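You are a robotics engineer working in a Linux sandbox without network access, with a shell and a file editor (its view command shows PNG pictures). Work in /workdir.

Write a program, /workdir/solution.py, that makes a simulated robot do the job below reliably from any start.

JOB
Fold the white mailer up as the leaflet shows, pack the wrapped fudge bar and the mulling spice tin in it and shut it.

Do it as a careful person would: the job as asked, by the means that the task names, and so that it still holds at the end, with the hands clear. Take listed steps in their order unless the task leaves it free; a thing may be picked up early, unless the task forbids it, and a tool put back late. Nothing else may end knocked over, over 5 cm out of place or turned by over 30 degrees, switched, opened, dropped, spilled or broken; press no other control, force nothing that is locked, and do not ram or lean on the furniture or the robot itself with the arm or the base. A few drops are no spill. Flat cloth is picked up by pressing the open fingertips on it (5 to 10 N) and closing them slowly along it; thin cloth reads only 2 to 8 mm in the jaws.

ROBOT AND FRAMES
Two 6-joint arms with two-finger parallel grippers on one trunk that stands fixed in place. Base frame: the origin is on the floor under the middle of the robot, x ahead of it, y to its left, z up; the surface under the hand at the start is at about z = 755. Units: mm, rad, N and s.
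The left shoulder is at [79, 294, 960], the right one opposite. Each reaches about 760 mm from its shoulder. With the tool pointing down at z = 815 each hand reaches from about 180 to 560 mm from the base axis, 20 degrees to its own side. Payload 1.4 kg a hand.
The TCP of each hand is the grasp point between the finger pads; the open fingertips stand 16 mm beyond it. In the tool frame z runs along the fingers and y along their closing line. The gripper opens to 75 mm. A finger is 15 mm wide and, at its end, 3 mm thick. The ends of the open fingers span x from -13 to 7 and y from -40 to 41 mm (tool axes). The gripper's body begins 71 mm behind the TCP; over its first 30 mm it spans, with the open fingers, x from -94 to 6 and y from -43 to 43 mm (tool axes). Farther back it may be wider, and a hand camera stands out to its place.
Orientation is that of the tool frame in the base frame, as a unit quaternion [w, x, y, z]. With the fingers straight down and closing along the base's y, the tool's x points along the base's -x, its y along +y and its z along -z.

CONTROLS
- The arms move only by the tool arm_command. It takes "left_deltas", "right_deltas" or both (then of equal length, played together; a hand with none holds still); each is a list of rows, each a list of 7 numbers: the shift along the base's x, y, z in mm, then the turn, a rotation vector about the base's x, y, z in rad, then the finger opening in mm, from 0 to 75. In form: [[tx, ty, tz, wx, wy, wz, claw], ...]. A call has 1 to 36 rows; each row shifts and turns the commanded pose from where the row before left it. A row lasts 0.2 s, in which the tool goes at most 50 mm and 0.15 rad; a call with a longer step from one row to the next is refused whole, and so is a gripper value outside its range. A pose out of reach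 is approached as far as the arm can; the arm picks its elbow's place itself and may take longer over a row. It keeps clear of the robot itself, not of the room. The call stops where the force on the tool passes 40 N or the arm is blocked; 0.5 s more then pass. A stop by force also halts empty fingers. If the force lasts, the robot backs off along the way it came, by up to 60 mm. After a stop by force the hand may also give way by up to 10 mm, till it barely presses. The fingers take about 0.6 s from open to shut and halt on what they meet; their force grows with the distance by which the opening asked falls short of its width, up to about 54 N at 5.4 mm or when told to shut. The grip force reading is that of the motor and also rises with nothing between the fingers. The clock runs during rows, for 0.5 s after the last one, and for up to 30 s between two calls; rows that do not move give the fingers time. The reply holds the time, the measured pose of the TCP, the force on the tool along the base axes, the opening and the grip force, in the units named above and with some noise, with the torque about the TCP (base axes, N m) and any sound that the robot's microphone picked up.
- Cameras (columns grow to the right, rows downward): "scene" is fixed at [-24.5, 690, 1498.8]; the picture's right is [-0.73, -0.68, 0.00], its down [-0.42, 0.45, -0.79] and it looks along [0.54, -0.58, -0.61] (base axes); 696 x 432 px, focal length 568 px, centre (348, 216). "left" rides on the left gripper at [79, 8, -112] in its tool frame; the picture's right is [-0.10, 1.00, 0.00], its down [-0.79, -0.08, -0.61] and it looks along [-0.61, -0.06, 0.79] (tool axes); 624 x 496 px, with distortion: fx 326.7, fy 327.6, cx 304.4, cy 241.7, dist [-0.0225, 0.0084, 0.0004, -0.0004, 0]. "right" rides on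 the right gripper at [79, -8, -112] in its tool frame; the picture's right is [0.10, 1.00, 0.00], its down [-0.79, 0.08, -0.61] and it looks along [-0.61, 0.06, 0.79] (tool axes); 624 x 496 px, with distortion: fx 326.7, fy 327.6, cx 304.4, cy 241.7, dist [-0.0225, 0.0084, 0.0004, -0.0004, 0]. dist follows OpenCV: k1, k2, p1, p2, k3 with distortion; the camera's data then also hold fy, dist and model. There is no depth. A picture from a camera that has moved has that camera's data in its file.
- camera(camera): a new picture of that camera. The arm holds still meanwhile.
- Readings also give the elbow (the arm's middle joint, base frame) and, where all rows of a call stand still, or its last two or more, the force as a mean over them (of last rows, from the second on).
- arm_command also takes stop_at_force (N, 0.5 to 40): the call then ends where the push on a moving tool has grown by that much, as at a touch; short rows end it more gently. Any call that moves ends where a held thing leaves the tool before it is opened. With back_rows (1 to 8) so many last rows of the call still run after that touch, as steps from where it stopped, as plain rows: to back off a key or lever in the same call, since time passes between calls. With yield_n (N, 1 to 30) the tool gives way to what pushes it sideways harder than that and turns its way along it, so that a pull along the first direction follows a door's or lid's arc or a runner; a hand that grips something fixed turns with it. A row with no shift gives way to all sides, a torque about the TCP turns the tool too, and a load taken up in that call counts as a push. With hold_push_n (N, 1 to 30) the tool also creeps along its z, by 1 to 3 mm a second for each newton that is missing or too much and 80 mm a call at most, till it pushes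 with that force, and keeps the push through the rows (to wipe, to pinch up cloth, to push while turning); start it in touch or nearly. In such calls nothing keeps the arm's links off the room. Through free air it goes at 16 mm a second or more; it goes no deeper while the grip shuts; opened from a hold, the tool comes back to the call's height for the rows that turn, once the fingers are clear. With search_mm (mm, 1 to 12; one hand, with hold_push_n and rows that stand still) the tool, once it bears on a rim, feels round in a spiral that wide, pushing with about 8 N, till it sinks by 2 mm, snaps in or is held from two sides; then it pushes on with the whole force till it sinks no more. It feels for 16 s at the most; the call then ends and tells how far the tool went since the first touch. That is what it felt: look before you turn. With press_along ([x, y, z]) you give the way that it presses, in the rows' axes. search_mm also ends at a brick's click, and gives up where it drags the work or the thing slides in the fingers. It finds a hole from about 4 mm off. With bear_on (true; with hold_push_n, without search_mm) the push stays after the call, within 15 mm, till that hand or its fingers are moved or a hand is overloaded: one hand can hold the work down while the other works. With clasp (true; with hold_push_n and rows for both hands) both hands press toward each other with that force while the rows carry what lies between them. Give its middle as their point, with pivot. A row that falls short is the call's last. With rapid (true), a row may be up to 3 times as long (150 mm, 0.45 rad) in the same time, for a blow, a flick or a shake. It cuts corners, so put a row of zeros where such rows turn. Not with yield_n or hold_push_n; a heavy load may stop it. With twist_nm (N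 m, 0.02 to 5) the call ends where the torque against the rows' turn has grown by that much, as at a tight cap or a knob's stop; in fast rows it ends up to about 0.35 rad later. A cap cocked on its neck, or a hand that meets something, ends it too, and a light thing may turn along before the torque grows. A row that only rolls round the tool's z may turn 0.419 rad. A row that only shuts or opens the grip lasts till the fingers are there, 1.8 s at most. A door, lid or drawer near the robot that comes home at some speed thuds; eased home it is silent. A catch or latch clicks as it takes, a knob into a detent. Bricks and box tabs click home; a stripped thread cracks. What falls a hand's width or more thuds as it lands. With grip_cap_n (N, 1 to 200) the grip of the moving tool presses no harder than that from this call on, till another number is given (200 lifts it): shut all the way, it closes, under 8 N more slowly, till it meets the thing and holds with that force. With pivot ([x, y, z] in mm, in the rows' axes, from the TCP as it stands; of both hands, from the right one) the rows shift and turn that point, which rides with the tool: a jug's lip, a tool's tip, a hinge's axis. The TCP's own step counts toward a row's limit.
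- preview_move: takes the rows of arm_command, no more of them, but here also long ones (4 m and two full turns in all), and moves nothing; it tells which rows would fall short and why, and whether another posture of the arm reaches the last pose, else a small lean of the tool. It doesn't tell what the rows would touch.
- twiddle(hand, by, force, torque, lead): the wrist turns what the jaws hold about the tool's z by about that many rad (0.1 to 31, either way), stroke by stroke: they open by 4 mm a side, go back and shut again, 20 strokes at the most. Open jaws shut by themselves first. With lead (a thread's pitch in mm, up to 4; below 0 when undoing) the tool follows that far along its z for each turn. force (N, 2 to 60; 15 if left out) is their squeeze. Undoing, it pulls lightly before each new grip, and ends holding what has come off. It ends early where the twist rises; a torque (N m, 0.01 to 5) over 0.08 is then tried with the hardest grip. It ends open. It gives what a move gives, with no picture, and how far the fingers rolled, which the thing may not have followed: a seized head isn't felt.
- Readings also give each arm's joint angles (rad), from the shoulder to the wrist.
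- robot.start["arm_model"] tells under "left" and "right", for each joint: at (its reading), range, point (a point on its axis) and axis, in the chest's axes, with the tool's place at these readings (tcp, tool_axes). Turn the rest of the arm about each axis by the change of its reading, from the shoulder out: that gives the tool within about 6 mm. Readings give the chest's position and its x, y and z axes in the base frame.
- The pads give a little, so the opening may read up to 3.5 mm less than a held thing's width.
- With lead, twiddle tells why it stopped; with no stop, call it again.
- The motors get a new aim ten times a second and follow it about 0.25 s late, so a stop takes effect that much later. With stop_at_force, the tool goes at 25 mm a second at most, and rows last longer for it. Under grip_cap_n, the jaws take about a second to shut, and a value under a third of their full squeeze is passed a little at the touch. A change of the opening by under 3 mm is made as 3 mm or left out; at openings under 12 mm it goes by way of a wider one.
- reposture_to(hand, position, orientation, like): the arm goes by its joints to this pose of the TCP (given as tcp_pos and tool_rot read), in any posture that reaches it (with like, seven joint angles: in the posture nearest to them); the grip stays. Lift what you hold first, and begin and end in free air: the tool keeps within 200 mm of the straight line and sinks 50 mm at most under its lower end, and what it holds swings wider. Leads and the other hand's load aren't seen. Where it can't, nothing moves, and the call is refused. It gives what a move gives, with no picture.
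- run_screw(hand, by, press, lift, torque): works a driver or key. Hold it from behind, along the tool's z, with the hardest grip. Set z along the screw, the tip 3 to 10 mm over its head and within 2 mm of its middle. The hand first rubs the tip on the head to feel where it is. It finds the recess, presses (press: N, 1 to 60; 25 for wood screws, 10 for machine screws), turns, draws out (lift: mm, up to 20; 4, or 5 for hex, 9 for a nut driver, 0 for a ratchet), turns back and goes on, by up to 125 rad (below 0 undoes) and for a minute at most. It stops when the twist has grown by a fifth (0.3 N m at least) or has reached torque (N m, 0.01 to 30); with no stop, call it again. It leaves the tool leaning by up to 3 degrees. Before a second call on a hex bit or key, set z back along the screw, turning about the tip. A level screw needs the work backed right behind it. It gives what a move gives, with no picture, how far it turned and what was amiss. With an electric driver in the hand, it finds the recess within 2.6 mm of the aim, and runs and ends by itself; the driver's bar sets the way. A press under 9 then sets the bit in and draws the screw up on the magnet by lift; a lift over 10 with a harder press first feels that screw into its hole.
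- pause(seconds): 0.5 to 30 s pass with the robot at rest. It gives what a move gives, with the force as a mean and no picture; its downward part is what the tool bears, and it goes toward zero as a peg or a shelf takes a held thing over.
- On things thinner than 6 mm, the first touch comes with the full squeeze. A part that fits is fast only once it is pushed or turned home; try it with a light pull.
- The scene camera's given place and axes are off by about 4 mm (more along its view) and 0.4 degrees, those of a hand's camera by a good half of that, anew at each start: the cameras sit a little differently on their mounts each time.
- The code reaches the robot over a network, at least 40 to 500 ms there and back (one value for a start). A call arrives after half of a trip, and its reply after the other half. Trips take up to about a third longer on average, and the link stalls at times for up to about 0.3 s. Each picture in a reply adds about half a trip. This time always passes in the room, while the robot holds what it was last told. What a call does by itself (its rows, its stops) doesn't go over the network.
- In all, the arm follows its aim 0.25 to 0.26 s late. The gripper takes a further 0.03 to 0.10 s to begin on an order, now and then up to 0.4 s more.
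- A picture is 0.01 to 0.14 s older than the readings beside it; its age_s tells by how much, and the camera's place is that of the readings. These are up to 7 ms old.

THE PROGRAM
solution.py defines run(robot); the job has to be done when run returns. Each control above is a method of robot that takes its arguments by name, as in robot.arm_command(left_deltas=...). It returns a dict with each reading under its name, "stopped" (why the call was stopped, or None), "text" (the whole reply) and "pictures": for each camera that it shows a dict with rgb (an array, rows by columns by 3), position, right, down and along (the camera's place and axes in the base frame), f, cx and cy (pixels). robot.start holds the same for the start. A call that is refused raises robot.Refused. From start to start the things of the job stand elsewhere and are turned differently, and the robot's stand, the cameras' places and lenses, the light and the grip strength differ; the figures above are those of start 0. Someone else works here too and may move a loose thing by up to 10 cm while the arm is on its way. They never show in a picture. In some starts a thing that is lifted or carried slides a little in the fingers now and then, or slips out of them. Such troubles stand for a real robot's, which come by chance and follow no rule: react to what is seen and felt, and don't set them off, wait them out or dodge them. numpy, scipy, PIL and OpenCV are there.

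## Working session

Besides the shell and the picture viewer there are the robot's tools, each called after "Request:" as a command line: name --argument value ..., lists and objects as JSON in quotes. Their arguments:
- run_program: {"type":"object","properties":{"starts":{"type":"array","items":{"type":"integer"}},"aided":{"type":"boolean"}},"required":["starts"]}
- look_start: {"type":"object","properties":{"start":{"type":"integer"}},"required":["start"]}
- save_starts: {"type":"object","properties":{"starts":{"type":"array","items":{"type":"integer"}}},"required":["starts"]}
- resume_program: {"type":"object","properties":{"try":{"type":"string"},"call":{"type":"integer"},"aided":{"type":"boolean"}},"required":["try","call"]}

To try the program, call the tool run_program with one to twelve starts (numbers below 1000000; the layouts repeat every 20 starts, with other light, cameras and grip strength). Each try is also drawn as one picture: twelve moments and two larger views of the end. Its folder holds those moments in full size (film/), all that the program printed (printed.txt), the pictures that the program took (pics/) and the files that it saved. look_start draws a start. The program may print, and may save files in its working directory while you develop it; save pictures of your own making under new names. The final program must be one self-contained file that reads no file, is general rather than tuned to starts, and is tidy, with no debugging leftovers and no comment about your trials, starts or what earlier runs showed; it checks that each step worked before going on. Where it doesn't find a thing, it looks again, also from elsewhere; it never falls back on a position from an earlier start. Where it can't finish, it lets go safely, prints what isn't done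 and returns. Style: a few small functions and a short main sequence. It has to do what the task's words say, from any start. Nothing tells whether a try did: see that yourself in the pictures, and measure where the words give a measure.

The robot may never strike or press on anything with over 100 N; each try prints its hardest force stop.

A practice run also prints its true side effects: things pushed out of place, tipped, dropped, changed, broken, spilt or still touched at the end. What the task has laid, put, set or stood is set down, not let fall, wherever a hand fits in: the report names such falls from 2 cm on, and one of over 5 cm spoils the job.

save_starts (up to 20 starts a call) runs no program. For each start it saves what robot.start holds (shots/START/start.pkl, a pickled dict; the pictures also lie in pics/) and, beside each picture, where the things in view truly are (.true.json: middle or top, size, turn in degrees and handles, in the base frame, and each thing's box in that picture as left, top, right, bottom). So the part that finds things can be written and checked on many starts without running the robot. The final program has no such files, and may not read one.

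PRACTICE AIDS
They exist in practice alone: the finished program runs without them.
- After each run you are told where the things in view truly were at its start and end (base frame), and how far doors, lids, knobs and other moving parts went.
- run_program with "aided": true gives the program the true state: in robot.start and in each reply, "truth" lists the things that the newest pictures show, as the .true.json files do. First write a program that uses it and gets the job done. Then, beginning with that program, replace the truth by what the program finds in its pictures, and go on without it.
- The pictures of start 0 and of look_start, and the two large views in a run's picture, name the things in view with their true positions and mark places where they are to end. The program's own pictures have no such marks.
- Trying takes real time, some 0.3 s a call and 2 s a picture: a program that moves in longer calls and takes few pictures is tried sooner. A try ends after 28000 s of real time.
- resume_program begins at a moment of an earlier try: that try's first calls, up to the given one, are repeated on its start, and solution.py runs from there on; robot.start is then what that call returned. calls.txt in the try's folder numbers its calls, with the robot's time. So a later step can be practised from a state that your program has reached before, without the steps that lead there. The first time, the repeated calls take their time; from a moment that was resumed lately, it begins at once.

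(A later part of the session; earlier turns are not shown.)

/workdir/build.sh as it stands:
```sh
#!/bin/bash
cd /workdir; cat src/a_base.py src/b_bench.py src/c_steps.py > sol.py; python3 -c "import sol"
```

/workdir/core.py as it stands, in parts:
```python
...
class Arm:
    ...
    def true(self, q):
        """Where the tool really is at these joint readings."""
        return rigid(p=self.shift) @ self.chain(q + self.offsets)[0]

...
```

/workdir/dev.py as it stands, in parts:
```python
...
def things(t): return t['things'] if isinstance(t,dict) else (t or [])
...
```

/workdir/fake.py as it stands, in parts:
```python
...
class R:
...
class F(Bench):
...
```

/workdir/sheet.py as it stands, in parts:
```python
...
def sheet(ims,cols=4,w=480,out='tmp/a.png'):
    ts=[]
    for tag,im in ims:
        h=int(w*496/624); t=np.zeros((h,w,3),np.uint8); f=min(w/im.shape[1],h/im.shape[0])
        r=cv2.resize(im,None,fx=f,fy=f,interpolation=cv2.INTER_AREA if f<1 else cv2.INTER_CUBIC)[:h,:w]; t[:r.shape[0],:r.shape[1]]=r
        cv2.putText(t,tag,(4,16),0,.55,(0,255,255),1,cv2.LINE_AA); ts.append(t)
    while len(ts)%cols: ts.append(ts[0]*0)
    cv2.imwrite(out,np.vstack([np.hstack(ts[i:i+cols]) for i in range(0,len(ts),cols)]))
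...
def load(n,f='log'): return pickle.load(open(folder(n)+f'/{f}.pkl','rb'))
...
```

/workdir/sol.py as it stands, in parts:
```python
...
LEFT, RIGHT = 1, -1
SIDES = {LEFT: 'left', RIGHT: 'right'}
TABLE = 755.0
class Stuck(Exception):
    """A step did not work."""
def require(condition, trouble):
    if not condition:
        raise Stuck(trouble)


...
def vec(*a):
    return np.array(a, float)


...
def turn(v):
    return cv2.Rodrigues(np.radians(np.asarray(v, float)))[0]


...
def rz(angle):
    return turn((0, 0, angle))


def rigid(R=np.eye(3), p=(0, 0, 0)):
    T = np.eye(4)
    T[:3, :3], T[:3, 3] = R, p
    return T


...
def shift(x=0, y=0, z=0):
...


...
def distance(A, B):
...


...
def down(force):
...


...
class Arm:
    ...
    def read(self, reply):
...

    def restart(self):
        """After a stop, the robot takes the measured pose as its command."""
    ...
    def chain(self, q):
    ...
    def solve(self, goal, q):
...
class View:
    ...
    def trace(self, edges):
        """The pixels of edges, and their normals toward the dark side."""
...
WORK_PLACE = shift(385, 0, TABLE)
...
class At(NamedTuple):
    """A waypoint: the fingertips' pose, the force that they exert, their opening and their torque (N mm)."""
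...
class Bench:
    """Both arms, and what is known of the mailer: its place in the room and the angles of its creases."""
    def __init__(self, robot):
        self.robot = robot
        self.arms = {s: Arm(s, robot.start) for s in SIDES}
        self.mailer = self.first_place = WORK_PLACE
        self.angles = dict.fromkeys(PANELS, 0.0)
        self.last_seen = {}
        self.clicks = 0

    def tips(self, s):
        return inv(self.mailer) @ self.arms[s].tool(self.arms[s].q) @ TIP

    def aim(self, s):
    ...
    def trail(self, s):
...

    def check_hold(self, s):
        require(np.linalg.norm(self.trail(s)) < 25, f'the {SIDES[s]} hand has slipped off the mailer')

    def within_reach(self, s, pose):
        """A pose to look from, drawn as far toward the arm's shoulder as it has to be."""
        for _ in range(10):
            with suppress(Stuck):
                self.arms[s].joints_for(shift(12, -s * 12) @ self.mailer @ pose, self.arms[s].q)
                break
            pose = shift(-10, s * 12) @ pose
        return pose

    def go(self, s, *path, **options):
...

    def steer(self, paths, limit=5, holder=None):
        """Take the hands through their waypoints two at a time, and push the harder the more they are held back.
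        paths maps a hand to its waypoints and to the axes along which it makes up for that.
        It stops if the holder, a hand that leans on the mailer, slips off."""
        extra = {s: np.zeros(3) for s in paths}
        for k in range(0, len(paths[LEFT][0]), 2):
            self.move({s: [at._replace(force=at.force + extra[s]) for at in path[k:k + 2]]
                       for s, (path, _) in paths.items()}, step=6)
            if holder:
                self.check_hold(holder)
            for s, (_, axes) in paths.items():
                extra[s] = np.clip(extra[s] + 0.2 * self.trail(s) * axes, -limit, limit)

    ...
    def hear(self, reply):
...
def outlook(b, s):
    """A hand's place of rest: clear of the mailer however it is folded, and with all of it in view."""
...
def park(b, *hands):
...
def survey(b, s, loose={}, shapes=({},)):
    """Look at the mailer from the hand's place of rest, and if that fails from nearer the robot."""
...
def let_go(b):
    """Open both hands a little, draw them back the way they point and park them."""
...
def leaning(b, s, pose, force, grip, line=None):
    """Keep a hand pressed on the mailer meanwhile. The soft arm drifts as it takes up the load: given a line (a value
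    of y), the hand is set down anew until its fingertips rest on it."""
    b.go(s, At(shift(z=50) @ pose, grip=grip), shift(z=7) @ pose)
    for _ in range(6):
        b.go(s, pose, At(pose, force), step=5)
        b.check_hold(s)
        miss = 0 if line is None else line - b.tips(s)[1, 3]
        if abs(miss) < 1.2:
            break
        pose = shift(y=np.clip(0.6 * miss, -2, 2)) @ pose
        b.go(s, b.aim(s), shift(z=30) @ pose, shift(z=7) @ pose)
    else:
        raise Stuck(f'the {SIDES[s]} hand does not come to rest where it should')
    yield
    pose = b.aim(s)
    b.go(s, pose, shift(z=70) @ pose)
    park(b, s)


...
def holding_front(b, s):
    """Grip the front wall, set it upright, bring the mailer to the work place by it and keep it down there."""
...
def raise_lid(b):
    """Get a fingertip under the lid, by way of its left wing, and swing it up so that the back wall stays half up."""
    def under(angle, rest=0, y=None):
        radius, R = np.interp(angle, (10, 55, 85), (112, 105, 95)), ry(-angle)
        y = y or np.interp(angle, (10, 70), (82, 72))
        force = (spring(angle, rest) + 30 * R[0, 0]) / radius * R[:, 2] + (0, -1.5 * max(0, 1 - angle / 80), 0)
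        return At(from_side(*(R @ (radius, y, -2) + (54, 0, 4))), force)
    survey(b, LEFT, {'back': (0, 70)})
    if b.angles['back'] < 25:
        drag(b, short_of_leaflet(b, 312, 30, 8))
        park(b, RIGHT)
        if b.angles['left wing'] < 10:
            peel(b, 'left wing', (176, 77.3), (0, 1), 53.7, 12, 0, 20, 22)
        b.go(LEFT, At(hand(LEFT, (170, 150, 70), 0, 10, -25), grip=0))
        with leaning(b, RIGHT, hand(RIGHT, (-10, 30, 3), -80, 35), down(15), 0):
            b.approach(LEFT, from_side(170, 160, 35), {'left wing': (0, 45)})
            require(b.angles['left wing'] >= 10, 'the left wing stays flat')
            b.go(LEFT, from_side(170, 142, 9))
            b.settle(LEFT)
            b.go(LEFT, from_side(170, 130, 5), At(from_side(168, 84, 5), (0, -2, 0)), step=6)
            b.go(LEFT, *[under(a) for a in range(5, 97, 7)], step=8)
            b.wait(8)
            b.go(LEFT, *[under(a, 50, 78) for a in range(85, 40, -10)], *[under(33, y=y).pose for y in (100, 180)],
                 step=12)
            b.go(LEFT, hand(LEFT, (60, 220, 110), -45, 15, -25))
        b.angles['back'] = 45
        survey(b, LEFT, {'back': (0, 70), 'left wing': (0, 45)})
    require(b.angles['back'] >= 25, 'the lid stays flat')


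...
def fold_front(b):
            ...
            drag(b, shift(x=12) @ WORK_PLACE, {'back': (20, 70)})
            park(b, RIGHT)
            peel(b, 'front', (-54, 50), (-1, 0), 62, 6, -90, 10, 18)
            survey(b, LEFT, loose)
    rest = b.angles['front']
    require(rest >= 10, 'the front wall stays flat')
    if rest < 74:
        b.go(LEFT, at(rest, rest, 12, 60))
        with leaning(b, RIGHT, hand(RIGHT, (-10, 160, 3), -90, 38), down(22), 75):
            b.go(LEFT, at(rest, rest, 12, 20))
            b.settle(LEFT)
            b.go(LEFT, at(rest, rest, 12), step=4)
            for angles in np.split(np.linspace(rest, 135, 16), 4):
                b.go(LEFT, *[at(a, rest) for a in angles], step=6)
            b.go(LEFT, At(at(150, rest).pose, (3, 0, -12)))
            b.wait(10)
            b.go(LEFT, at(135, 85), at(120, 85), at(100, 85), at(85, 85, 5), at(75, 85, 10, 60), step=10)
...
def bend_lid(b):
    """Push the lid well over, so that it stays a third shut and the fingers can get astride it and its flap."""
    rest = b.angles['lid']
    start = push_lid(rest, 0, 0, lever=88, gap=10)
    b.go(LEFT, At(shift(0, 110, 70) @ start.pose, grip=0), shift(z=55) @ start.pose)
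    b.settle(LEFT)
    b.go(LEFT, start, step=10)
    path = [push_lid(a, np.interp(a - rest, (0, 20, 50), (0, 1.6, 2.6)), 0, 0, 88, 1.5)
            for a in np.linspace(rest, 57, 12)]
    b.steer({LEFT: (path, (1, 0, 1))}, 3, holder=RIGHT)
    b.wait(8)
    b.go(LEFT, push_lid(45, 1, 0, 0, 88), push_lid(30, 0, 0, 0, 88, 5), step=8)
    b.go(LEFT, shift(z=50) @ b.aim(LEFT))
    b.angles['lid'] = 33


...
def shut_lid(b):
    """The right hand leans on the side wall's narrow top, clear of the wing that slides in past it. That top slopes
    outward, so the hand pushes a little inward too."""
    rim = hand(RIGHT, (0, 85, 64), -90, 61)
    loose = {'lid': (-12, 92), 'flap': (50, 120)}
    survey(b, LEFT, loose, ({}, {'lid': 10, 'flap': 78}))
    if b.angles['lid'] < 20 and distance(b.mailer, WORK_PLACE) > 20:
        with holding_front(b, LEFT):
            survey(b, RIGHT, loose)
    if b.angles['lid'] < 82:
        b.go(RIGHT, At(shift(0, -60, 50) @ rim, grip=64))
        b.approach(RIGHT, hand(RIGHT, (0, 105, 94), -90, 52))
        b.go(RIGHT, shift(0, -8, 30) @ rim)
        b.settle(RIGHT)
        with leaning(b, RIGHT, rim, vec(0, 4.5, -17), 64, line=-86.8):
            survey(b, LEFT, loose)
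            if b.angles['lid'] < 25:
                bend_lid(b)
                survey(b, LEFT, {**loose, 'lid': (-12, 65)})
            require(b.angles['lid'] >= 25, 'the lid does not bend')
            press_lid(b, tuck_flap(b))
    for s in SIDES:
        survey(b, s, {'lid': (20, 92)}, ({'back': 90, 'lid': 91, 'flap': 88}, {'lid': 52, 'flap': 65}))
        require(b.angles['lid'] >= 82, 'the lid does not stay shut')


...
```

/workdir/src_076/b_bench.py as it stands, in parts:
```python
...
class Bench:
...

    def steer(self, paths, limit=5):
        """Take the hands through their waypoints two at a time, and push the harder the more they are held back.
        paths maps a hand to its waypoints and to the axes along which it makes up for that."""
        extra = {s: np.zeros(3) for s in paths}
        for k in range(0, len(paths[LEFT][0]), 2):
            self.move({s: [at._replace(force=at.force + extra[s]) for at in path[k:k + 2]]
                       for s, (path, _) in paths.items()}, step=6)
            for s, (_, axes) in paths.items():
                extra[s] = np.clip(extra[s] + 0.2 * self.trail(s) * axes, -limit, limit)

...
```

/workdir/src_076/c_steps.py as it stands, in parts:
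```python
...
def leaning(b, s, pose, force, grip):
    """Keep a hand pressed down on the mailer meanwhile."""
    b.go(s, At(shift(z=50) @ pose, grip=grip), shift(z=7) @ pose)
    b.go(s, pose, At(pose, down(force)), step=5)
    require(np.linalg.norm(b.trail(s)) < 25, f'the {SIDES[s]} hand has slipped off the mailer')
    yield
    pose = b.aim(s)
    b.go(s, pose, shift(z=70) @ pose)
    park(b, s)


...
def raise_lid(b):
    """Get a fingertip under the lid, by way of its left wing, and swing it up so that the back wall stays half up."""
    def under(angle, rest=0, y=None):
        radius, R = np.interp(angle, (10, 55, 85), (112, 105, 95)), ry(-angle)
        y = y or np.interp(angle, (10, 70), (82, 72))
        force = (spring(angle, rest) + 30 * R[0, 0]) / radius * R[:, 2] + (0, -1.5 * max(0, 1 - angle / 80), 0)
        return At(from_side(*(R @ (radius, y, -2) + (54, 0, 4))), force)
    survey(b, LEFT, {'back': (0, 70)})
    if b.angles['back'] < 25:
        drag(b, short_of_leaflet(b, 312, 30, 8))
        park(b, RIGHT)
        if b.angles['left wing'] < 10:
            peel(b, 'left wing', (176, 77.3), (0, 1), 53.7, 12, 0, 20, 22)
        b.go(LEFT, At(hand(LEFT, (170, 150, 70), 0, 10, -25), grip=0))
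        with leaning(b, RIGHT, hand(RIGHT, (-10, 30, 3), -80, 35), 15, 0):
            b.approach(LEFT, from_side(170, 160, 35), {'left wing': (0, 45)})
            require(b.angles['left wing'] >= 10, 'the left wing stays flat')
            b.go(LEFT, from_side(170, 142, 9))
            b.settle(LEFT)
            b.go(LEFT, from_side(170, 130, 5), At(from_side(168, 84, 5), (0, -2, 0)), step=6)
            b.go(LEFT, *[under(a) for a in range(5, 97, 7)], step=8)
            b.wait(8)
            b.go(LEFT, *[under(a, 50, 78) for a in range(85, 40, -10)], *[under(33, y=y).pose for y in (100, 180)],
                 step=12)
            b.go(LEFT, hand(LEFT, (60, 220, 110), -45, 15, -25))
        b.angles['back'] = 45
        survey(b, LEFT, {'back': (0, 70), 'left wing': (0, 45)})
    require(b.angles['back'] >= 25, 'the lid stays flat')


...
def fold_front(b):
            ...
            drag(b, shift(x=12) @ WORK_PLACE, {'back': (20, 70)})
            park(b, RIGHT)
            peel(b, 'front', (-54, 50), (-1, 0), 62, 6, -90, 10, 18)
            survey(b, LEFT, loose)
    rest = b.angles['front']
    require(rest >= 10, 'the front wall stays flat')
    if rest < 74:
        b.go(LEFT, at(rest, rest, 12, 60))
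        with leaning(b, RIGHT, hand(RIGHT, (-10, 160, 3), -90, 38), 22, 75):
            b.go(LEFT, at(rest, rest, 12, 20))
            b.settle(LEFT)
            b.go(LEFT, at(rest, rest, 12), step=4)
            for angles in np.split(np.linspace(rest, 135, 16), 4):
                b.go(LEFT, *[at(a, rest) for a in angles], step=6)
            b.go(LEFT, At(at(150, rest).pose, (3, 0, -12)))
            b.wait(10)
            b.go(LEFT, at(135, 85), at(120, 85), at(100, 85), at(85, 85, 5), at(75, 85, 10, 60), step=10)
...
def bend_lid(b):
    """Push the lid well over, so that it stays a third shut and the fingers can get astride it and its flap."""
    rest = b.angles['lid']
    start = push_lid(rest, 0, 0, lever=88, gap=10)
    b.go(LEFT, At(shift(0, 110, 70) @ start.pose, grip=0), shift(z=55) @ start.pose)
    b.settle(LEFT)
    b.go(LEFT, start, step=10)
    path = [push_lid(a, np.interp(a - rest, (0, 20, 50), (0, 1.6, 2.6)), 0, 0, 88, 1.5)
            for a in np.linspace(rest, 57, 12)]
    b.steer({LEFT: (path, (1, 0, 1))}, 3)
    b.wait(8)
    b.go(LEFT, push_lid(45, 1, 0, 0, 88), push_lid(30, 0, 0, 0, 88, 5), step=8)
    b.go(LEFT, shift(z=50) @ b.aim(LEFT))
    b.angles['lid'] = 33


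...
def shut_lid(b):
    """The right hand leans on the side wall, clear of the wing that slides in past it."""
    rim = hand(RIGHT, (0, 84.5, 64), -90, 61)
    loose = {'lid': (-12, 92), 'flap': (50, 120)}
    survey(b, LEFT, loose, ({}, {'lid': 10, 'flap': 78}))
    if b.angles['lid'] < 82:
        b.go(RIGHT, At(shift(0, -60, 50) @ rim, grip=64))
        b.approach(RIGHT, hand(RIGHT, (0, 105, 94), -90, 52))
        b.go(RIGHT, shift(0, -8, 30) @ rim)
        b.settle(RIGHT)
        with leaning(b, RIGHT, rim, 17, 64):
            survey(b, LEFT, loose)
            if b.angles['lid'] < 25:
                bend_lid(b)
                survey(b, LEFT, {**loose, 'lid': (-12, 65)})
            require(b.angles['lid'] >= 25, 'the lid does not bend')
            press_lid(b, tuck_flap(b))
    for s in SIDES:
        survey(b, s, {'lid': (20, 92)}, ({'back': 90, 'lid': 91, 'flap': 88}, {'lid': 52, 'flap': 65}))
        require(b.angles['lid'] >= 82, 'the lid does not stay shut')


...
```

```bash
cd /workdir; rm -rf src; cp -r src_076 src
python3 - <<'E'
import re
p='src/b_bench.py'; t=open(p).read()
t=t.replace('''        self.clicks = 0

    def tips''','''        self.clicks = 0
        self.slipped = False

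    def tips''')
t=t.replace('''    def within_reach(self, s, pose):''','''    def check_hold(self, s):
        if np.linalg.norm(self.trail(s)) > 25:
            self.slipped = True
            raise Stuck(f'the {SIDES[s]} hand has slipped off the mailer')

    def within_reach(self, s, pose):''')
t=t.replace("def steer(self, paths, limit=5):","def steer(self, paths, limit=5, holder=None):")
t=t.replace('''makes up for that."""
        extra''','''makes up for that.
        It stops if the holder, a hand that leans on the mailer, slips off."""
        extra''')
t=t.replace('''for s, (path, _) in paths.items()}, step=6)
''','''for s, (path, _) in paths.items()}, step=6)
            if holder:
                self.check_hold(holder)
''')
open(p,'w').write(t)
p='src/c_steps.py'; t=open(p).read()
t=t.replace('''    b.go(s, pose, At(pose, down(force)), step=5)
    require(np.linalg.norm(b.trail(s)) < 25, f'the {SIDES[s]} hand has slipped off the mailer')
''','''    b.go(s, pose, At(pose, force), step=5)
    b.check_hold(s)
''')
t=t.replace("-80, 35), 15, 0)","-80, 35), down(15), 0)").replace("-90, 38), 22, 75)","-90, 38), down(22), 75)")
t=t.replace("b.steer({LEFT: (path, (1, 0, 1))}, 3)","b.steer({LEFT: (path, (1, 0, 1))}, 3, holder=RIGHT)")
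t=t.replace('''    """The right hand leans on the side wall, clear of the wing that slides in past it."""''','''    """The right hand leans on the side wall's narrow top, clear of the wing that slides in past it. If it has slipped
    off outward, it pushes a little inward the next time."""''')
t=t.replace('''    if b.angles['lid'] < 82:
        b.go(RIGHT, At(shift(0, -60, 50)''','''    if b.angles['lid'] < 20 and distance(b.mailer, WORK_PLACE) > 20:
        with holding_front(b, LEFT):
            survey(b, RIGHT, loose)
    if b.angles['lid'] < 82:
        b.go(RIGHT, At(shift(0, -60, 50)''')
t=t.replace("leaning(b, RIGHT, rim, 17, 64)","leaning(b, RIGHT, rim, vec(0, 3.5 * b.slipped, -17), 64)")
open(p,'w').write(t)
E
./build.sh; diff -r src_076 src
cat > tmp/far.py <<'E'
import sys; sys.path.insert(0,'/workdir')
from fake import *
import itertools
def trial(step,x,y,yaw,angles):
    b=F(R(7)); b.log=[]; b.held={1:False,-1:False}
    b.angles.update(angles)
    b.first_place=shift(330,0,TABLE)
    park(b,LEFT,RIGHT)
    b.mailer=shift(x,y,TABLE)@rigid(rz(yaw))
    out=[]
    for _ in range(2):
        try: step(b); return out
        except Stuck as e:
            out.append((str(e),[f'{x.function}:{x.lineno}' for x in inspect.trace() if x.filename.endswith('sol.py')][:3])); let_go(b)
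    return out
if __name__=='__main__':
  for step,A in ((fold_front,dict(back=45,front=16)),):
    for x,y,yaw in itertools.product((300,400,450,490),(-80,0,80),(-30,0,30)):
        o=trial(step,x,y,yaw,A)
        if o: print(step.__name__,x,y,yaw,len(o),o[-1])
E
time python3 tmp/far.py
```

```text
diff -r src_076/b_bench.py src/b_bench.py
26a27
>         self.slipped = False
36a38,42
>     def check_hold(self, s):
>         if np.linalg.norm(self.trail(s)) > 25:
>             self.slipped = True
>             raise Stuck(f'the {SIDES[s]} hand has slipped off the mailer')
> 
60c66
<     def steer(self, paths, limit=5):
---
>     def steer(self, paths, limit=5, holder=None):
62c68,69
<         paths maps a hand to its waypoints and to the axes along which it makes up for that."""
---
>         paths maps a hand to its waypoints and to the axes along which it makes up for that.
>         It stops if the holder, a hand that leans on the mailer, slips off."""
66a74,75
>             if holder:
>                 self.check_hold(holder)
diff -r src_076/c_steps.py src/c_steps.py
9,10c9,10
<     b.go(s, pose, At(pose, down(force)), step=5)
<     require(np.linalg.norm(b.trail(s)) < 25, f'the {SIDES[s]} hand has slipped off the mailer')
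---
>     b.go(s, pose, At(pose, force), step=5)
>     b.check_hold(s)
126c126
<         with leaning(b, RIGHT, hand(RIGHT, (-10, 30, 3), -80, 35), 15, 0):
---
>         with leaning(b, RIGHT, hand(RIGHT, (-10, 30, 3), -80, 35), down(15), 0):
169c169
<         with leaning(b, RIGHT, hand(RIGHT, (-10, 160, 3), -90, 38), 22, 75):
---
>         with leaning(b, RIGHT, hand(RIGHT, (-10, 160, 3), -90, 38), down(22), 75):
194c194
<     with leaning(b, RIGHT, hand(RIGHT, (5, 178, 3), -90, 38), 22, 75):
---
>     with leaning(b, RIGHT, hand(RIGHT, (5, 178, 3), -90, 38), down(22), 75):
643c643
<     b.steer({LEFT: (path, (1, 0, 1))}, 3)
---
>     b.steer({LEFT: (path, (1, 0, 1))}, 3, holder=RIGHT)
674c674,675
<     """The right hand leans on the side wall, clear of the wing that slides in past it."""
---
>     """The right hand leans on the side wall's narrow top, clear of the wing that slides in past it. If it has slipped
>     off outward, it pushes a little inward the next time."""
677a679,681
>     if b.angles['lid'] < 20 and distance(b.mailer, WORK_PLACE) > 20:
>         with holding_front(b, LEFT):
>             survey(b, RIGHT, loose)
683c687
<         with leaning(b, RIGHT, rim, 17, 64):
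---
>         with leaning(b, RIGHT, rim, vec(0, 3.5 * b.slipped, -17), 64):
fold_front 400 -80 30 2 ('the right hand cannot reach [ 472. -391.  954.]', ['fold_front:1010', 'leaning:855', 'park:770'])
fold_front 400 80 -30 2 ('the left hand cannot reach [472. 424. 976.]', ['fold_front:999', 'survey:779', 'park:770'])
fold_front 450 -80 -30 2 ('the left hand cannot reach [509. 226. 975.]', ['fold_front:999', 'survey:779', 'park:770'])
fold_front 450 -80 30 2 ('the right hand cannot reach [ 524. -227.  844.]', ['fold_front:1010', 'leaning:854', 'go:649'])
fold_front 450 0 -30 2 ('the left hand cannot reach [509. 306. 975.]', ['fold_front:999', 'survey:779', 'park:770'])
fold_front 450 0 30 2 ('the right hand cannot reach [ 524. -147.  844.]', ['fold_front:1010', 'leaning:854', 'go:649'])
fold_front 450 80 -30 2 ('the left hand cannot reach [509. 386. 975.]', ['fold_front:999', 'survey:779', 'park:770'])
fold_front 450 80 30 2 ('the right hand cannot reach [ 520. -126.  875.]', ['fold_front:1010', 'leaning:849', 'go:649'])
fold_front 490 -80 -30 2 ('the left hand cannot reach [502. 133. 973.]', ['fold_front:999', 'survey:778', 'approach:749'])
fold_front 490 -80 30 2 ('the right hand cannot reach [ 539. -232.  857.]', ['fold_front:1010', 'leaning:849', 'go:649'])
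fold_front 490 0 -30 2 ('the left hand cannot reach [524. 230. 973.]', ['fold_front:999', 'survey:779', 'park:770'])
fold_front 490 0 30 2 ('the right hand cannot reach [ 539. -164.  857.]', ['fold_front:1010', 'leaning:849', 'go:649'])
fold_front 490 80 -30 2 ('the left hand cannot reach [524. 310. 973.]', ['fold_front:999', 'survey:779', 'park:770'])
fold_front 490 80 30 2 ('the right hand cannot reach [ 528. -116.  886.]', ['fold_front:1010', 'leaning:849', 'go:649'])
real	0m11.778s
user	0m11.846s
sys	0m0.092s
```

```bash
cd /workdir; grep -n "^def hand" -A8 src/a_base.py; python3 - <<'E'
import json
from dev import things
for n in range(20):
    T={}
    for c in('scene','left','right'):
        for t in things(json.load(open(f'/workdir/shots/{n}/pics/000_{c}.true.json'))): T[t['name']]=t
    m=T['white mailer']; print(n,[round(v) for v in m['centre'][:2]],round(m['yaw']),end=' | ')
E
grep -n "" runs/085_start247/calls.txt | sed -n 128,152p; grep -h "mailer" runs/085_start247/*.txt | head
```

```text
104:def hand(s, p, yaw=0, pitch=0, roll=0):
105-    """A pose of the left hand, or its mirror image for the right. Unturned, the fingers point down and the camera
106-    looks ahead; pitch lifts the fingers that way, roll swings them to the left and yaw turns all about the vertical."""
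107-    return rigid(rz(s * yaw) @ rx(s * roll) @ ry(180 - pitch), (p[0], s * p[1], p[2]))
108-
109-
110-def withdrawn(pose, by):
111-    return pose @ shift(z=-by)
112-
0 [425, 80] -90 | 1 [325, 80] -90 | 2 [275, -70] -90 | 3 [325, -70] -90 | 4 [375, -20] -90 | 5 [375, 130] -90 | 6 [325, 80] -90 | 7 [375, -20] -90 | 8 [275, 30] -90 | 9 [325, 80] -90 | 10 [425, 130] -90 | 11 [275, 80] -90 | 12 [375, 130] -90 | 13 [425, 30] -90 | 14 [425, 130] -90 | 15 [275, 80] -90 | 16 [375, 80] -90 | 17 [375, 130] -90 | 18 [275, -70] -90 | 19 [325, 80] -90 | 128:128 211.5 s arm_command
129:129 216.2 s pause
130:130 217.0 s arm_command
131:131 217.8 s arm_command
132:132 218.7 s arm_command
133:133 218.8 s camera
134:134 223.2 s arm_command
135:135 225.5 s arm_command
136:136 228.1 s arm_command
137:137 229.2 s arm_command
138:138 230.0 s arm_command
139:139 230.8 s arm_command
140:140 232.5 s arm_command
141:141 234.9 s arm_command
142:142 237.2 s arm_command
143:143 239.4 s arm_command
144:144 241.6 s arm_command
145:145 242.9 s arm_command
146:146 253.5 s pause
147:147 257.4 s arm_command
148:148 259.4 s arm_command
149:149 262.2 s arm_command
150:150 263.7 s arm_command
151:151 264.5 s arm_command
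152:152 264.7 s camera
```

```bash
cd /workdir; grep -c . runs/085_start247/calls.txt; grep -E "camera|pause" runs/085_start247/calls.txt | awk '{printf "%s:%s:%s ", $1,$2,substr($4,1,1)}'; echo; cat runs/085_start247/pics/162_left.json; for n in 133 136 143 146 162 184 187 192 213; do python3 -c "
import json;j=json.load(open('runs/085_start247/pics/${n}_left.json'));print($n,[round(v) for v in j['position']],j.get('time_s'))"; done; python3 - <<'E'
import cv2,sheet,glob
sheet.sheet([(p.split('/')[-1],cv2.imread(p)) for p in sorted(glob.glob('/workdir/runs/085_start247/film/*.png'))[7:11]]+[(n,cv2.imread(f'/workdir/runs/085_start247/pics/{n}_left.png')) for n in ('136','143','146','162')],4,450,'/workdir/tmp/b.png')
E
```

```text
193
1:0.1:c 5:14.8:c 9:18.6:c 13:23.8:c 16:26.4:c 19:31.2:c 23:35.1:c 27:40.3:c 31:44.0:c 34:49.9:c 37:58.4:c 40:64.2:c 43:67.2:c 49:75.6:c 52:81.1:c 60:97.3:p 67:109.6:c 73:130.3:p 79:143.7:c 81:145.3:c 84:148.4:c 90:157.2:c 93:161.1:c 103:178.5:p 107:184.2:c 110:187.3:c 116:193.9:c 119:197.6:c 129:216.2:p 133:218.8:c 146:253.5:p 152:264.7:c 154:272.2:c 159:278.2:c 172:312.6:p 178:324.3:c 180:328.2:c 183:331.4:c 186:334.3:c 189:337.2:c 192:340.1:c 
{"position": [391.7, 151.2, 874.7], "right": [0.7253, -0.0556, -0.6862], "down": [0.4708, -0.6871, 0.5533], "along": [-0.5023, -0.7244, -0.4722], "f": 326.7, "cx": 304.4, "cy": 241.7, "fy": 327.6, "dist": [-0.0225, 0.0084, 0.0004, -0.0004, 0], "model": "radial", "age_s": 0.093}133 [402, 321, 1054] None
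136 [407, 291, 900] None
143 [386, 288, 900] None
146 [324, 150, 900] None
162 [392, 151, 875] None
184 [400, 326, 1056] None
187 [444, 259, 1053] None
192 [579, 404, 1067] None
213 [571, 406, 1066] None
```

View /workdir/tmp/b.png

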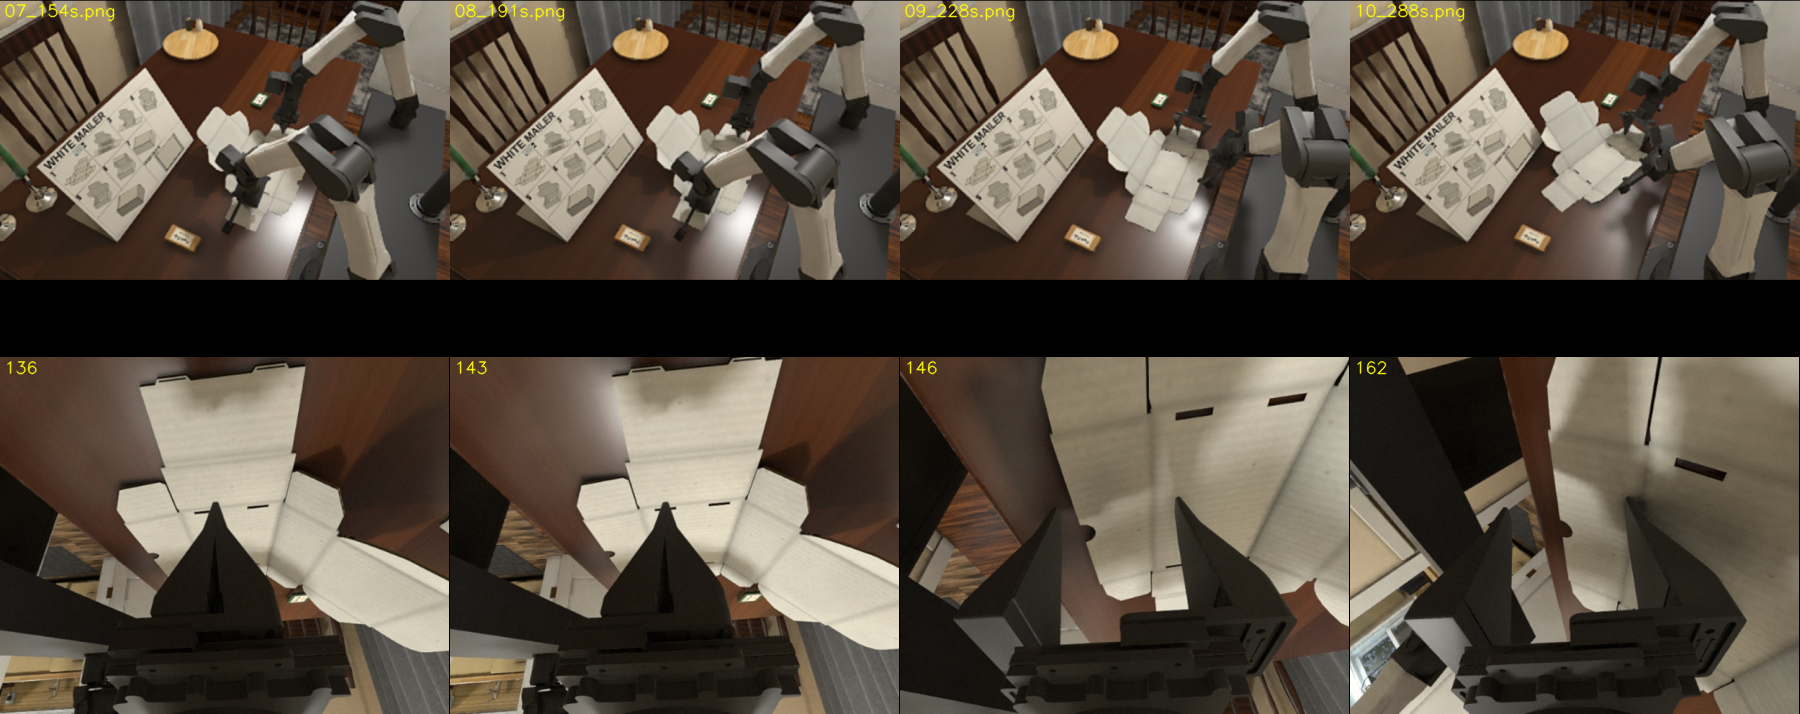

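```bash
cd /workdir; cat > solution.py <<'E'
def run(robot):
    print(robot.start['text'])
    print('STOPPED', robot.start.get('stopped'))
    for k in range(3):
        r = robot.arm_command(left_deltas=[[0, 0, 4, 0, 0, 0, 75]] * 5)
        print('----', r['text'], 'STOPPED', r['stopped'])
E
```

```text
(no output)
```

Request:
resume_program --try "085_start247" --call 130

```text
start 247: the program ran to its end; ended at 220 s after 3 calls; force stops 0; side effects: gift box front is still touched; picture: runs/086_start247/film.png
truly, at the start (base frame, mm): white mailer middle [375.0, -20.0, 756.0], turned -90.0 degrees; wrapped fudge bar middle [521.0, 329.0, 764.0], turned 1.0 degrees; white mailer inside top [379.0, -20.0, 758.0], turned -90.0 degrees; mulling spice tin middle [544.0, -294.0, 764.0], turned 88.0 degrees; white mailer left front ear middle [292.0, 89.0, 756.0], turned to -0.0 degrees (shut 90.0, open 0.0); white mailer left outer wall middle [375.0, 99.0, 756.0], turned to -0.0 degrees (shut 90.0, open 0.0); white mailer left wall top middle [375.0, 133.0, 756.0], turned to 0.0 degrees (shut 90.0, open 0.0); white mailer left inner wall middle [375.0, 166.0, 756.0], turned to 0.0 degrees (shut 90.0, open 0.0); white mailer front wall middle [291.0, -20.0, 756.0], turned to 0.0 degrees (shut 90.0, open 0.0); white mailer left back ear middle [458.0, 89.0, 756.0], turned to 0.0 degrees (shut 90.0, open 0.0); white mailer back wall middle [460.0, -20.0, 756.0], turned to -0.0 degrees (shut 90.0, open 0.0); white mailer left lid wing middle [543.0, 79.0, 756.0], turned to 0.0 degrees (shut 90.0, open 0.0); white mailer right front ear middle [292.0, -129.0, 756.0], turned to -0.0 degrees (shut 90.0, open 0.0); white mailer right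 outer wall middle [375.0, -139.0, 756.0], turned to -0.0 degrees (shut 90.0, open 0.0); white mailer lid middle [542.0, -20.0, 756.0], turned to -0.0 degrees (shut 90.0, open 0.0); white mailer right back ear middle [458.0, -129.0, 756.0], turned to 0.0 degrees (shut 90.0, open 0.0)
truly, at the end (base frame, mm): white mailer middle [397.0, 4.0, 756.0], turned -90.0 degrees; wrapped fudge bar middle [521.0, 329.0, 764.0], turned 1.0 degrees; white mailer inside top [401.0, 4.0, 758.0], turned -90.0 degrees; mulling spice tin middle [544.0, -294.0, 764.0], turned 88.0 degrees; white mailer front wall middle [313.0, 4.0, 763.0], turned to 13.3 degrees (shut 90.0, open 0.0); white mailer left front ear middle [315.0, 113.0, 763.0], turned to 0.1 degrees (shut 90.0, open 0.0); white mailer left outer wall middle [397.0, 123.0, 757.0], turned to 0.1 degrees (shut 90.0, open 0.0); white mailer left wall top middle [397.0, 157.0, 757.0], turned to -0.1 degrees (shut 90.0, open 0.0); white mailer right front ear middle [314.0, -104.0, 763.0], turned to 0.1 degrees (shut 90.0, open 0.0); white mailer left inner wall middle [397.0, 190.0, 757.0], turned to 0.1 degrees (shut 90.0, open 0.0); white mailer back wall middle [474.0, 4.0, 777.0], turned to 41.4 degrees (shut 90.0, open 0.0); white mailer left back ear middle [473.0, 113.0, 776.0], turned to 0.5 degrees (shut 90.0, open 0.0); white mailer right outer wall middle [396.0, -115.0, 757.0], turned to 0.0 degrees (shut 90.0, open 0.0); white mailer right inner wall middle [396.0, -182.0, 757.0], turned to 0.2 degrees (shut 90.0, open 0.0); white mailer right wall top middle [396.0, -149.0, 757.0], turned to -0.2 degrees (shut 90.0, open 0.0); white mailer right back ear middle [472.0, -105.0, 776.0], turned to 0.0 degrees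 (shut 90.0, open 0.0)
truly, parts that move: white mailer left front ear turns from 90 (shut) to 0 (open) degrees: -0 at the start, -0 to 0.1 on the way, 0.1 at the end; white mailer left outer wall turns from 90 (shut) to 0 (open) degrees: -0 at the start, -0 to 0.1 on the way, 0.1 at the end; white mailer left wall top turns from 90 (shut) to 0 (open) degrees: 0 at the start, -0.2 to 0 on the way, -0.1 at the end; white mailer left inner wall turns from 90 (shut) to 0 (open) degrees: 0 at the start, 0 to 0.2 on the way, 0.1 at the end; white mailer front wall turns from 90 (shut) to 0 (open) degrees: 0 at the start, 0 to 30.3 on the way, 13.3 at the end; white mailer left back ear turns from 90 (shut) to 0 (open) degrees: 0 at the start, 0 to 0.5 on the way, 0.5 at the end; white mailer back wall turns from 90 (shut) to 0 (open) degrees: -0 at the start, -0.2 to 91 on the way, 41.4 at the end; white mailer left lid wing turns from 90 (shut) to 0 (open) degrees: 0 at the start, 0 to 47.2 on the way, 24.6 at the end
65.1]
left hand out of reach, approached as far as the arm can: row 1 (row 1: joint 4 at its end (1 is at the shoulder); short by 4.0 mm and 0.0 rad)
right_tcp_pos: [381.8, -212.9, 972.9]
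right_tool_rot: [0.095, -0.674, 0.724, 0.113]
right_wrist_force: [-0.5, 0.0, -0.6]
right_torque: [0.01, -0.02, -0.01]
right_width: 75.1
right_finger_force: 0.1
right_joint angles: [0.241, 0.232, 0.0, 1.573, 1.279, 1.281, -1.25]
right_elbow: [138.0, -281.0, 1217.1]
left joints allow a turn about the tool's z of: [0.0, 0.0]
chest position: [-0.1, 0.2, 960.1]
chest axes: [[1.0, 0.0, 0.0001], [0.0, 1.0, 0.0], [-0.0001, 0.0, 1.0]] STOPPED None
---- time_s: 218.7
left_tcp_pos: [319.5, 55.8, 806.3]
left_tool_rot: [-0.22, 0.62, 0.687, -0.309]
left_wrist_force: [-0.5, 0.3, 2.4]
left_torque: [-0.04, -0.02, 0.01]
left_width: 74.4
left_finger_force: 0.1
left_joint angles: [0.606, 1.161, 0.0, 0.953, 1.618, 1.031, -1.031]
left_elbow: [275.9, 151.1, 1065.1]
left hand out of reach, approached as far as the arm can: row 1 (row 1: joint 4 at its end (1 is at the shoulder); short by 4.0 mm and 0.0 rad)
right_tcp_pos: [381.8, -212.9, 972.9]
right_tool_rot: [0.095, -0.674, 0.724, 0.113]
right_wrist_force: [-0.1, -0.2, 1.0]
right_torque: [-0.01, -0.01, 0.01]
right_width: 75.1
right_finger_force: 0.0
right_joint angles: [0.241, 0.232, 0.0, 1.573, 1.279, 1.281, -1.25]
right_elbow: [138.0, -281.0, 1217.1]
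left joints allow a turn about the tool's z of: [0.0, 0.0]
chest position: [-0.1, 0.2, 960.1]
chest axes: [[1.0, 0.0, 0.0001], [0.0, 1.0, 0.0], [-0.0001, 0.0, 1.0]] STOPPED None
---- time_s: 219.5
left_tcp_pos: [319.7, 55.8, 806.3]
left_tool_rot: [-0.22, 0.62, 0.687, -0.308]
left_wrist_force: [-1.0, 0.2, 2.8]
left_torque: [0.01, 0.02, 0.04]
left_width: 74.4
left_finger_force: 0.0
left_joint angles: [0.606, 1.161, 0.0, 0.953, 1.618, 1.031, -1.031]
left_elbow: [275.9, 151.1, 1065.1]
left hand out of reach, approached as far as the arm can: row 1 (row 1: joint 4 at its end (1 is at the shoulder); short by 4.0 mm and 0.0 rad)
right_tcp_pos: [381.8, -212.9, 972.9]
right_tool_rot: [0.095, -0.674, 0.724, 0.113]
right_wrist_force: [-1.4, -0.1, -0.3]
right_torque: [-0.02, -0.02, 0.01]
right_width: 75.1
right_finger_force: 0.0
right_joint angles: [0.241, 0.232, 0.0, 1.573, 1.279, 1.281, -1.25]
right_elbow: [138.0, -281.0, 1217.1]
left joints allow a turn about the tool's z of: [0.0, 0.0]
chest position: [-0.1, 0.2, 960.1]
chest axes: [[1.0, 0.0, 0.0001], [0.0, 1.0, 0.0], [-0.0001, 0.0, 1.0]] STOPPED None
```

```bash
cd /workdir; head -22 runs/086_start247/printed.txt; python3 - <<'E'
import pickle,numpy as np
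s=pickle.load(open('/workdir/shots/7/start.pkl','rb'))
print(np.round(s['arm_model']['left']['range'],3))
E
grep -n "JOINT_\|^JOINTS" src/a_base.py | head; grep -l "out of reach" runs/*/printed.txt | head -20; grep -h "out of reach" runs/*/printed.txt | cut -c1-220 | sort | uniq -c | sort -rn | head -20
```

```text
time_s: 217.0
left_tcp_pos: [319.3, 55.8, 806.4]
left_tool_rot: [-0.22, 0.62, 0.687, -0.309]
left_wrist_force: [-1.2, -0.2, 2.7]
left_torque: [0.03, 0.03, 0.01]
left_width: 74.4
left_finger_force: 0.0
left_joint angles: [0.606, 1.161, 0.0, 0.955, 1.618, 1.03, -1.031]
left_elbow: [275.9, 151.1, 1065.1]
left hand out of reach, approached as far as the arm can: row 1 (row 1: joint 4 at its end (1 is at the shoulder); short by 17.0 mm and 0.122 rad)
right_tcp_pos: [381.8, -212.9, 972.9]
right_tool_rot: [0.095, -0.674, 0.724, 0.113]
right_wrist_force: [-1.0, 0.4, -0.5]
right_torque: [-0.02, 0.0, 0.04]
right_width: 75.1
right_finger_force: 0.1
right_joint angles: [0.241, 0.232, 0.0, 1.573, 1.279, 1.281, -1.25]
right_elbow: [138.0, -281.0, 1217.1]
left joints allow a turn about the tool's z of: [0.0, 0.0]
chest position: [-0.1, 0.2, 960.1]
chest axes: [[1.0, 0.0, 0.0001], [0.0, 1.0, 0.0], [-0.0001, 0.0, 1.0]]
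STOPPED None
[[-2.583  3.019]
 [-1.536  2.059]
 [ 0.     0.   ]
 [ 0.035  3.054]
 [-1.536  1.536]
 [ 0.035  3.107]
 [-2.059  2.059]]
120:JOINTS = [0, 1, 3, 4, 5, 6]
121:JOINT_STIFFNESS = vec(80, 80, 80, 10, 10, 10) * 1000
122:JOINT_FRICTION = np.radians([0.2, 0.56, 0.45, 0.33, 0.33, 0.27])
123:JOINT_ERROR = np.radians([0.7, 0.7, 0.7, 2.5, 2.5, 2.5])
198:        loaded = self.wanted + torques / JOINT_STIFFNESS
202:        T = self.chain(np.clip(loaded + self.way * JOINT_FRICTION + self.lag, *(self.limits + [0.02, -0.02]).T))[0]
runs/005_start1/printed.txt
runs/086_start247/printed.txt
      3 left hand out of reach, approached as far as the arm can: row 1 (row 1: joint 4 at its end (1 is at the shoulder); short by 4.0 mm and 0.0 rad)
      1 left hand out of reach, approached as far as the arm can: row 1 (row 1: joint 4 at its end (1 is at the shoulder); short by 17.0 mm and 0.122 rad)
      1   TEXT 33 left hand out of reach, approached as far as the arm can: row 3 (row 3: the arm would meet the robot's body; short by 6.0 mm and 0.0 rad)
```

```bash
cd /workdir; cat sol.py > solution.py; cat >> solution.py <<'E'


def run(robot):
    import pickle
    b = Bench(robot) if 'arm_model' in robot.start else None
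    if b is None:
        s0 = pickle.load(open('/workdir/shots/7/start.pkl', 'rb'))
        robot.start['arm_model'] = s0['arm_model']
        b = Bench(robot)
    a = b.arms[LEFT]
    def show(tag, r):
        b.hear(r)
        print(tag, r['time_s'], r['left_tcp_pos'], r['left_joint angles'], re.findall('out of reach.*', r['text']), r['stopped'])
    for ang in (0.03, 0.07, 0.11, 0.145):
        T, points, axes = a.chain(a.q)
        show(f'spin {ang}', robot.arm_command(left_deltas=[[0, 0, 2, *(-ang * axes[3]).tolist(), 75]] + [[0, 0, 0, 0, 0, 0, 75]]))
        if a.q[3] < 1.55:
            break
    show('up', robot.arm_command(left_deltas=[[0, 0, 4, 0, 0, 0, 75]] * 3))
E
```

```text
(no output)
```

Request:
resume_program --try "085_start247" --call 130

```text
start 247: the program ran to its end; ended at 221 s after 4 calls; force stops 0; side effects: none; picture: runs/087_start247/film.png
truly, at the start (base frame, mm): white mailer middle [375.0, -20.0, 756.0], turned -90.0 degrees; wrapped fudge bar middle [521.0, 329.0, 764.0], turned 1.0 degrees; white mailer inside top [379.0, -20.0, 758.0], turned -90.0 degrees; mulling spice tin middle [544.0, -294.0, 764.0], turned 88.0 degrees; white mailer left front ear middle [292.0, 89.0, 756.0], turned to -0.0 degrees (shut 90.0, open 0.0); white mailer left outer wall middle [375.0, 99.0, 756.0], turned to -0.0 degrees (shut 90.0, open 0.0); white mailer left wall top middle [375.0, 133.0, 756.0], turned to 0.0 degrees (shut 90.0, open 0.0); white mailer left inner wall middle [375.0, 166.0, 756.0], turned to 0.0 degrees (shut 90.0, open 0.0); white mailer front wall middle [291.0, -20.0, 756.0], turned to 0.0 degrees (shut 90.0, open 0.0); white mailer left back ear middle [458.0, 89.0, 756.0], turned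 to 0.0 degrees (shut 90.0, open 0.0); white mailer back wall middle [460.0, -20.0, 756.0], turned to -0.0 degrees (shut 90.0, open 0.0); white mailer left lid wing middle [543.0, 79.0, 756.0], turned to 0.0 degrees (shut 90.0, open 0.0); white mailer right front ear middle [292.0, -129.0, 756.0], turned to -0.0 degrees (shut 90.0, open 0.0); white mailer right outer wall middle [375.0, -139.0, 756.0], turned to -0.0 degrees (shut 90.0, open 0.0); white mailer lid middle [542.0, -20.0, 756.0], turned to -0.0 degrees (shut 90.0, open 0.0); white mailer right back ear middle [458.0, -129.0, 756.0], turned to 0.0 degrees (shut 90.0, open 0.0)
truly, at the end (base frame, mm): white mailer middle [399.0, 3.0, 756.0], turned -90.0 degrees; wrapped fudge bar middle [521.0, 329.0, 764.0], turned 1.0 degrees; white mailer inside top [403.0, 3.0, 758.0], turned -90.0 degrees; mulling spice tin middle [544.0, -294.0, 764.0], turned 88.0 degrees; white mailer front wall middle [316.0, 3.0, 764.0], turned to 15.3 degrees (shut 90.0, open 0.0); white mailer left front ear middle [317.0, 112.0, 764.0], turned to 0.1 degrees (shut 90.0, open 0.0); white mailer left outer wall middle [399.0, 122.0, 757.0], turned to 0.1 degrees (shut 90.0, open 0.0); white mailer left wall top middle [399.0, 156.0, 757.0], turned to -0.1 degrees (shut 90.0, open 0.0); white mailer back wall middle [476.0, 3.0, 777.0], turned to 41.2 degrees (shut 90.0, open 0.0); white mailer right front ear middle [317.0, -106.0, 764.0], turned to 0.1 degrees (shut 90.0, open 0.0); white mailer left back ear middle [475.0, 112.0, 776.0], turned to 0.5 degrees (shut 90.0, open 0.0); white mailer left inner wall middle [399.0, 189.0, 757.0], turned to 0.1 degrees (shut 90.0, open 0.0); white mailer right outer wall middle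 [399.0, -116.0, 757.0], turned to 0.0 degrees (shut 90.0, open 0.0); white mailer right back ear middle [475.0, -106.0, 776.0], turned to 0.0 degrees (shut 90.0, open 0.0); white mailer right wall top middle [399.0, -150.0, 757.0], turned to -0.2 degrees (shut 90.0, open 0.0); white mailer left lid wing middle [533.0, 100.0, 838.0], turned to 24.6 degrees (shut 90.0, open 0.0)
truly, parts that move: white mailer left front ear turns from 90 (shut) to 0 (open) degrees: -0 at the start, -0 to 0.1 on the way, 0.1 at the end; white mailer left outer wall turns from 90 (shut) to 0 (open) degrees: -0 at the start, -0 to 0.1 on the way, 0.1 at the end; white mailer left wall top turns from 90 (shut) to 0 (open) degrees: 0 at the start, -0.1 to 0 on the way, -0.1 at the end; white mailer left inner wall turns from 90 (shut) to 0 (open) degrees: 0 at the start, 0 to 0.1 on the way, 0.1 at the end; white mailer front wall turns from 90 (shut) to 0 (open) degrees: 0 at the start, 0 to 15.3 on the way, 15.3 at the end; white mailer left back ear turns from 90 (shut) to 0 (open) degrees: 0 at the start, 0 to 0.5 on the way, 0.5 at the end; white mailer back wall turns from 90 (shut) to 0 (open) degrees: -0 at the start, -0 to 41.4 on the way, 41.2 at the end; white mailer left lid wing turns from 90 (shut) to 0 (open) degrees: 0 at the start, 0 to 24.6 on the way, 24.6 at the end
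spin 0.03 218.0 [319.4, 55.8, 806.3] [0.606, 1.161, 0.0, 0.953, 1.618, 1.031, -1.031] [] None
spin 0.07 218.8 [319.6, 55.8, 806.3] [0.606, 1.161, 0.0, 0.953, 1.618, 1.031, -1.031] ['out of reach, approached as far as the arm can: row 1 (row 1: joint 4 at its end (1 is at the shoulder); short by 2.0 mm and 0.07 rad)'] None
spin 0.11 219.9 [325.9, 54.0, 802.8] [0.604, 1.096, 0.0, 1.045, 1.508, 1.04, -1.047] [] None
up 221.1 [330.1, 53.2, 805.8] [0.604, 1.082, 0.0, 1.045, 1.501, 1.047, -1.054] [] None
```

```bash
cd /workdir; cp runs/076_start213/solution.py solution.py; python3 - <<'E'
import pickle,numpy as np
from sol import *
np.set_printoptions(precision=3,suppress=True,linewidth=200)
s=pickle.load(open('/workdir/shots/7/start.pkl','rb'))
b=Bench(type('R',(),{'start':s}))
a=b.arms[LEFT]
a.read({'left_tool_rot':[-0.22, 0.62, 0.687, -0.309],'left_tcp_pos':[319.3, 55.8, 806.4],'left_joint angles':[0.606, 1.161, 0.0, 0.955, 1.618, 1.03, -1.031],'left_width':74.4})
print(a.q)
a.restart(); a.grip=75
b.mailer=shift(397,4,TABLE)
print(b.tips(LEFT))
class Rob:
    def arm_command(s,**k):
        T=a.reading.copy(); q=a.q
        for r in k['left_deltas']:
            T=rigid(turn(np.degrees(r[3:6]))@T[:3,:3],T[:3,3]+r[:3]); q=a.solve(T,q); print(np.array(r),q)
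        raise KeyError
b.robot=Rob()
for p in (shift(-4,0,40)@b.aim(LEFT), outlook(b,LEFT)):
    try: b.go(LEFT,p)
    except KeyError: print()
E
grep -n "^TIP\|^CAMERA_MOUNT" src/a_base.py
```

```text
[ 0.606  1.158  0.958  1.615  1.03  -1.031]
[[ -0.135   0.716  -0.685 -88.786]
 [  0.988   0.04   -0.152  55.449]
 [ -0.081  -0.697  -0.712  40.231]
 [  0.      0.      0.      1.   ]]
[ 18.129 -16.859   3.885  -0.082  -0.112   0.003  75.   ] [ 0.611  1.107  0.967  1.516  1.023 -1.024]
[ 8.733 -7.639 16.841 -0.035 -0.049 -0.    75.   ] [ 0.614  1.069  0.942  1.516  1.021 -1.021]

[11.057 18.509 19.151 -0.025 -0.104 -0.001 75.   ] [ 0.569  1.002  1.12   1.516  1.081 -1.046]
[ 5.753 19.194 20.513 -0.011 -0.078  0.002 75.   ] [ 0.534  0.872  1.239  1.464  1.123 -1.063]
[ 7.42  18.079 19.049 -0.016 -0.086  0.002 75.   ] [ 0.498  0.753  1.331  1.417  1.163 -1.086]
[ 7.36  18.073 18.947 -0.016 -0.086  0.002 75.   ] [ 0.459  0.643  1.404  1.38   1.198 -1.114]
[ 7.309 18.066 18.842 -0.016 -0.086  0.002 75.   ] [ 0.418  0.542  1.462  1.351  1.228 -1.149]
[ 7.265 18.059 18.734 -0.016 -0.086  0.002 75.   ] [ 0.375  0.448  1.507  1.327  1.254 -1.188]
[ 7.231 18.05  18.623 -0.016 -0.086  0.002 75.   ] [ 0.328  0.362  1.54   1.307  1.273 -1.233]
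[ 7.205 18.04  18.51  -0.016 -0.086  0.002 75.   ] [ 0.278  0.284  1.563  1.29   1.284 -1.283]
[ 7.189 18.027 18.396 -0.016 -0.086  0.002 75.   ] [ 0.225  0.214  1.578  1.274  1.288 -1.337]

124:TIP = shift(6, 0, 15)
125:CAMERA_MOUNT = {LEFT: rigid(turn((-28.45, -31.35, 91.77)), (79.5, 7.9, -112.2)),
```

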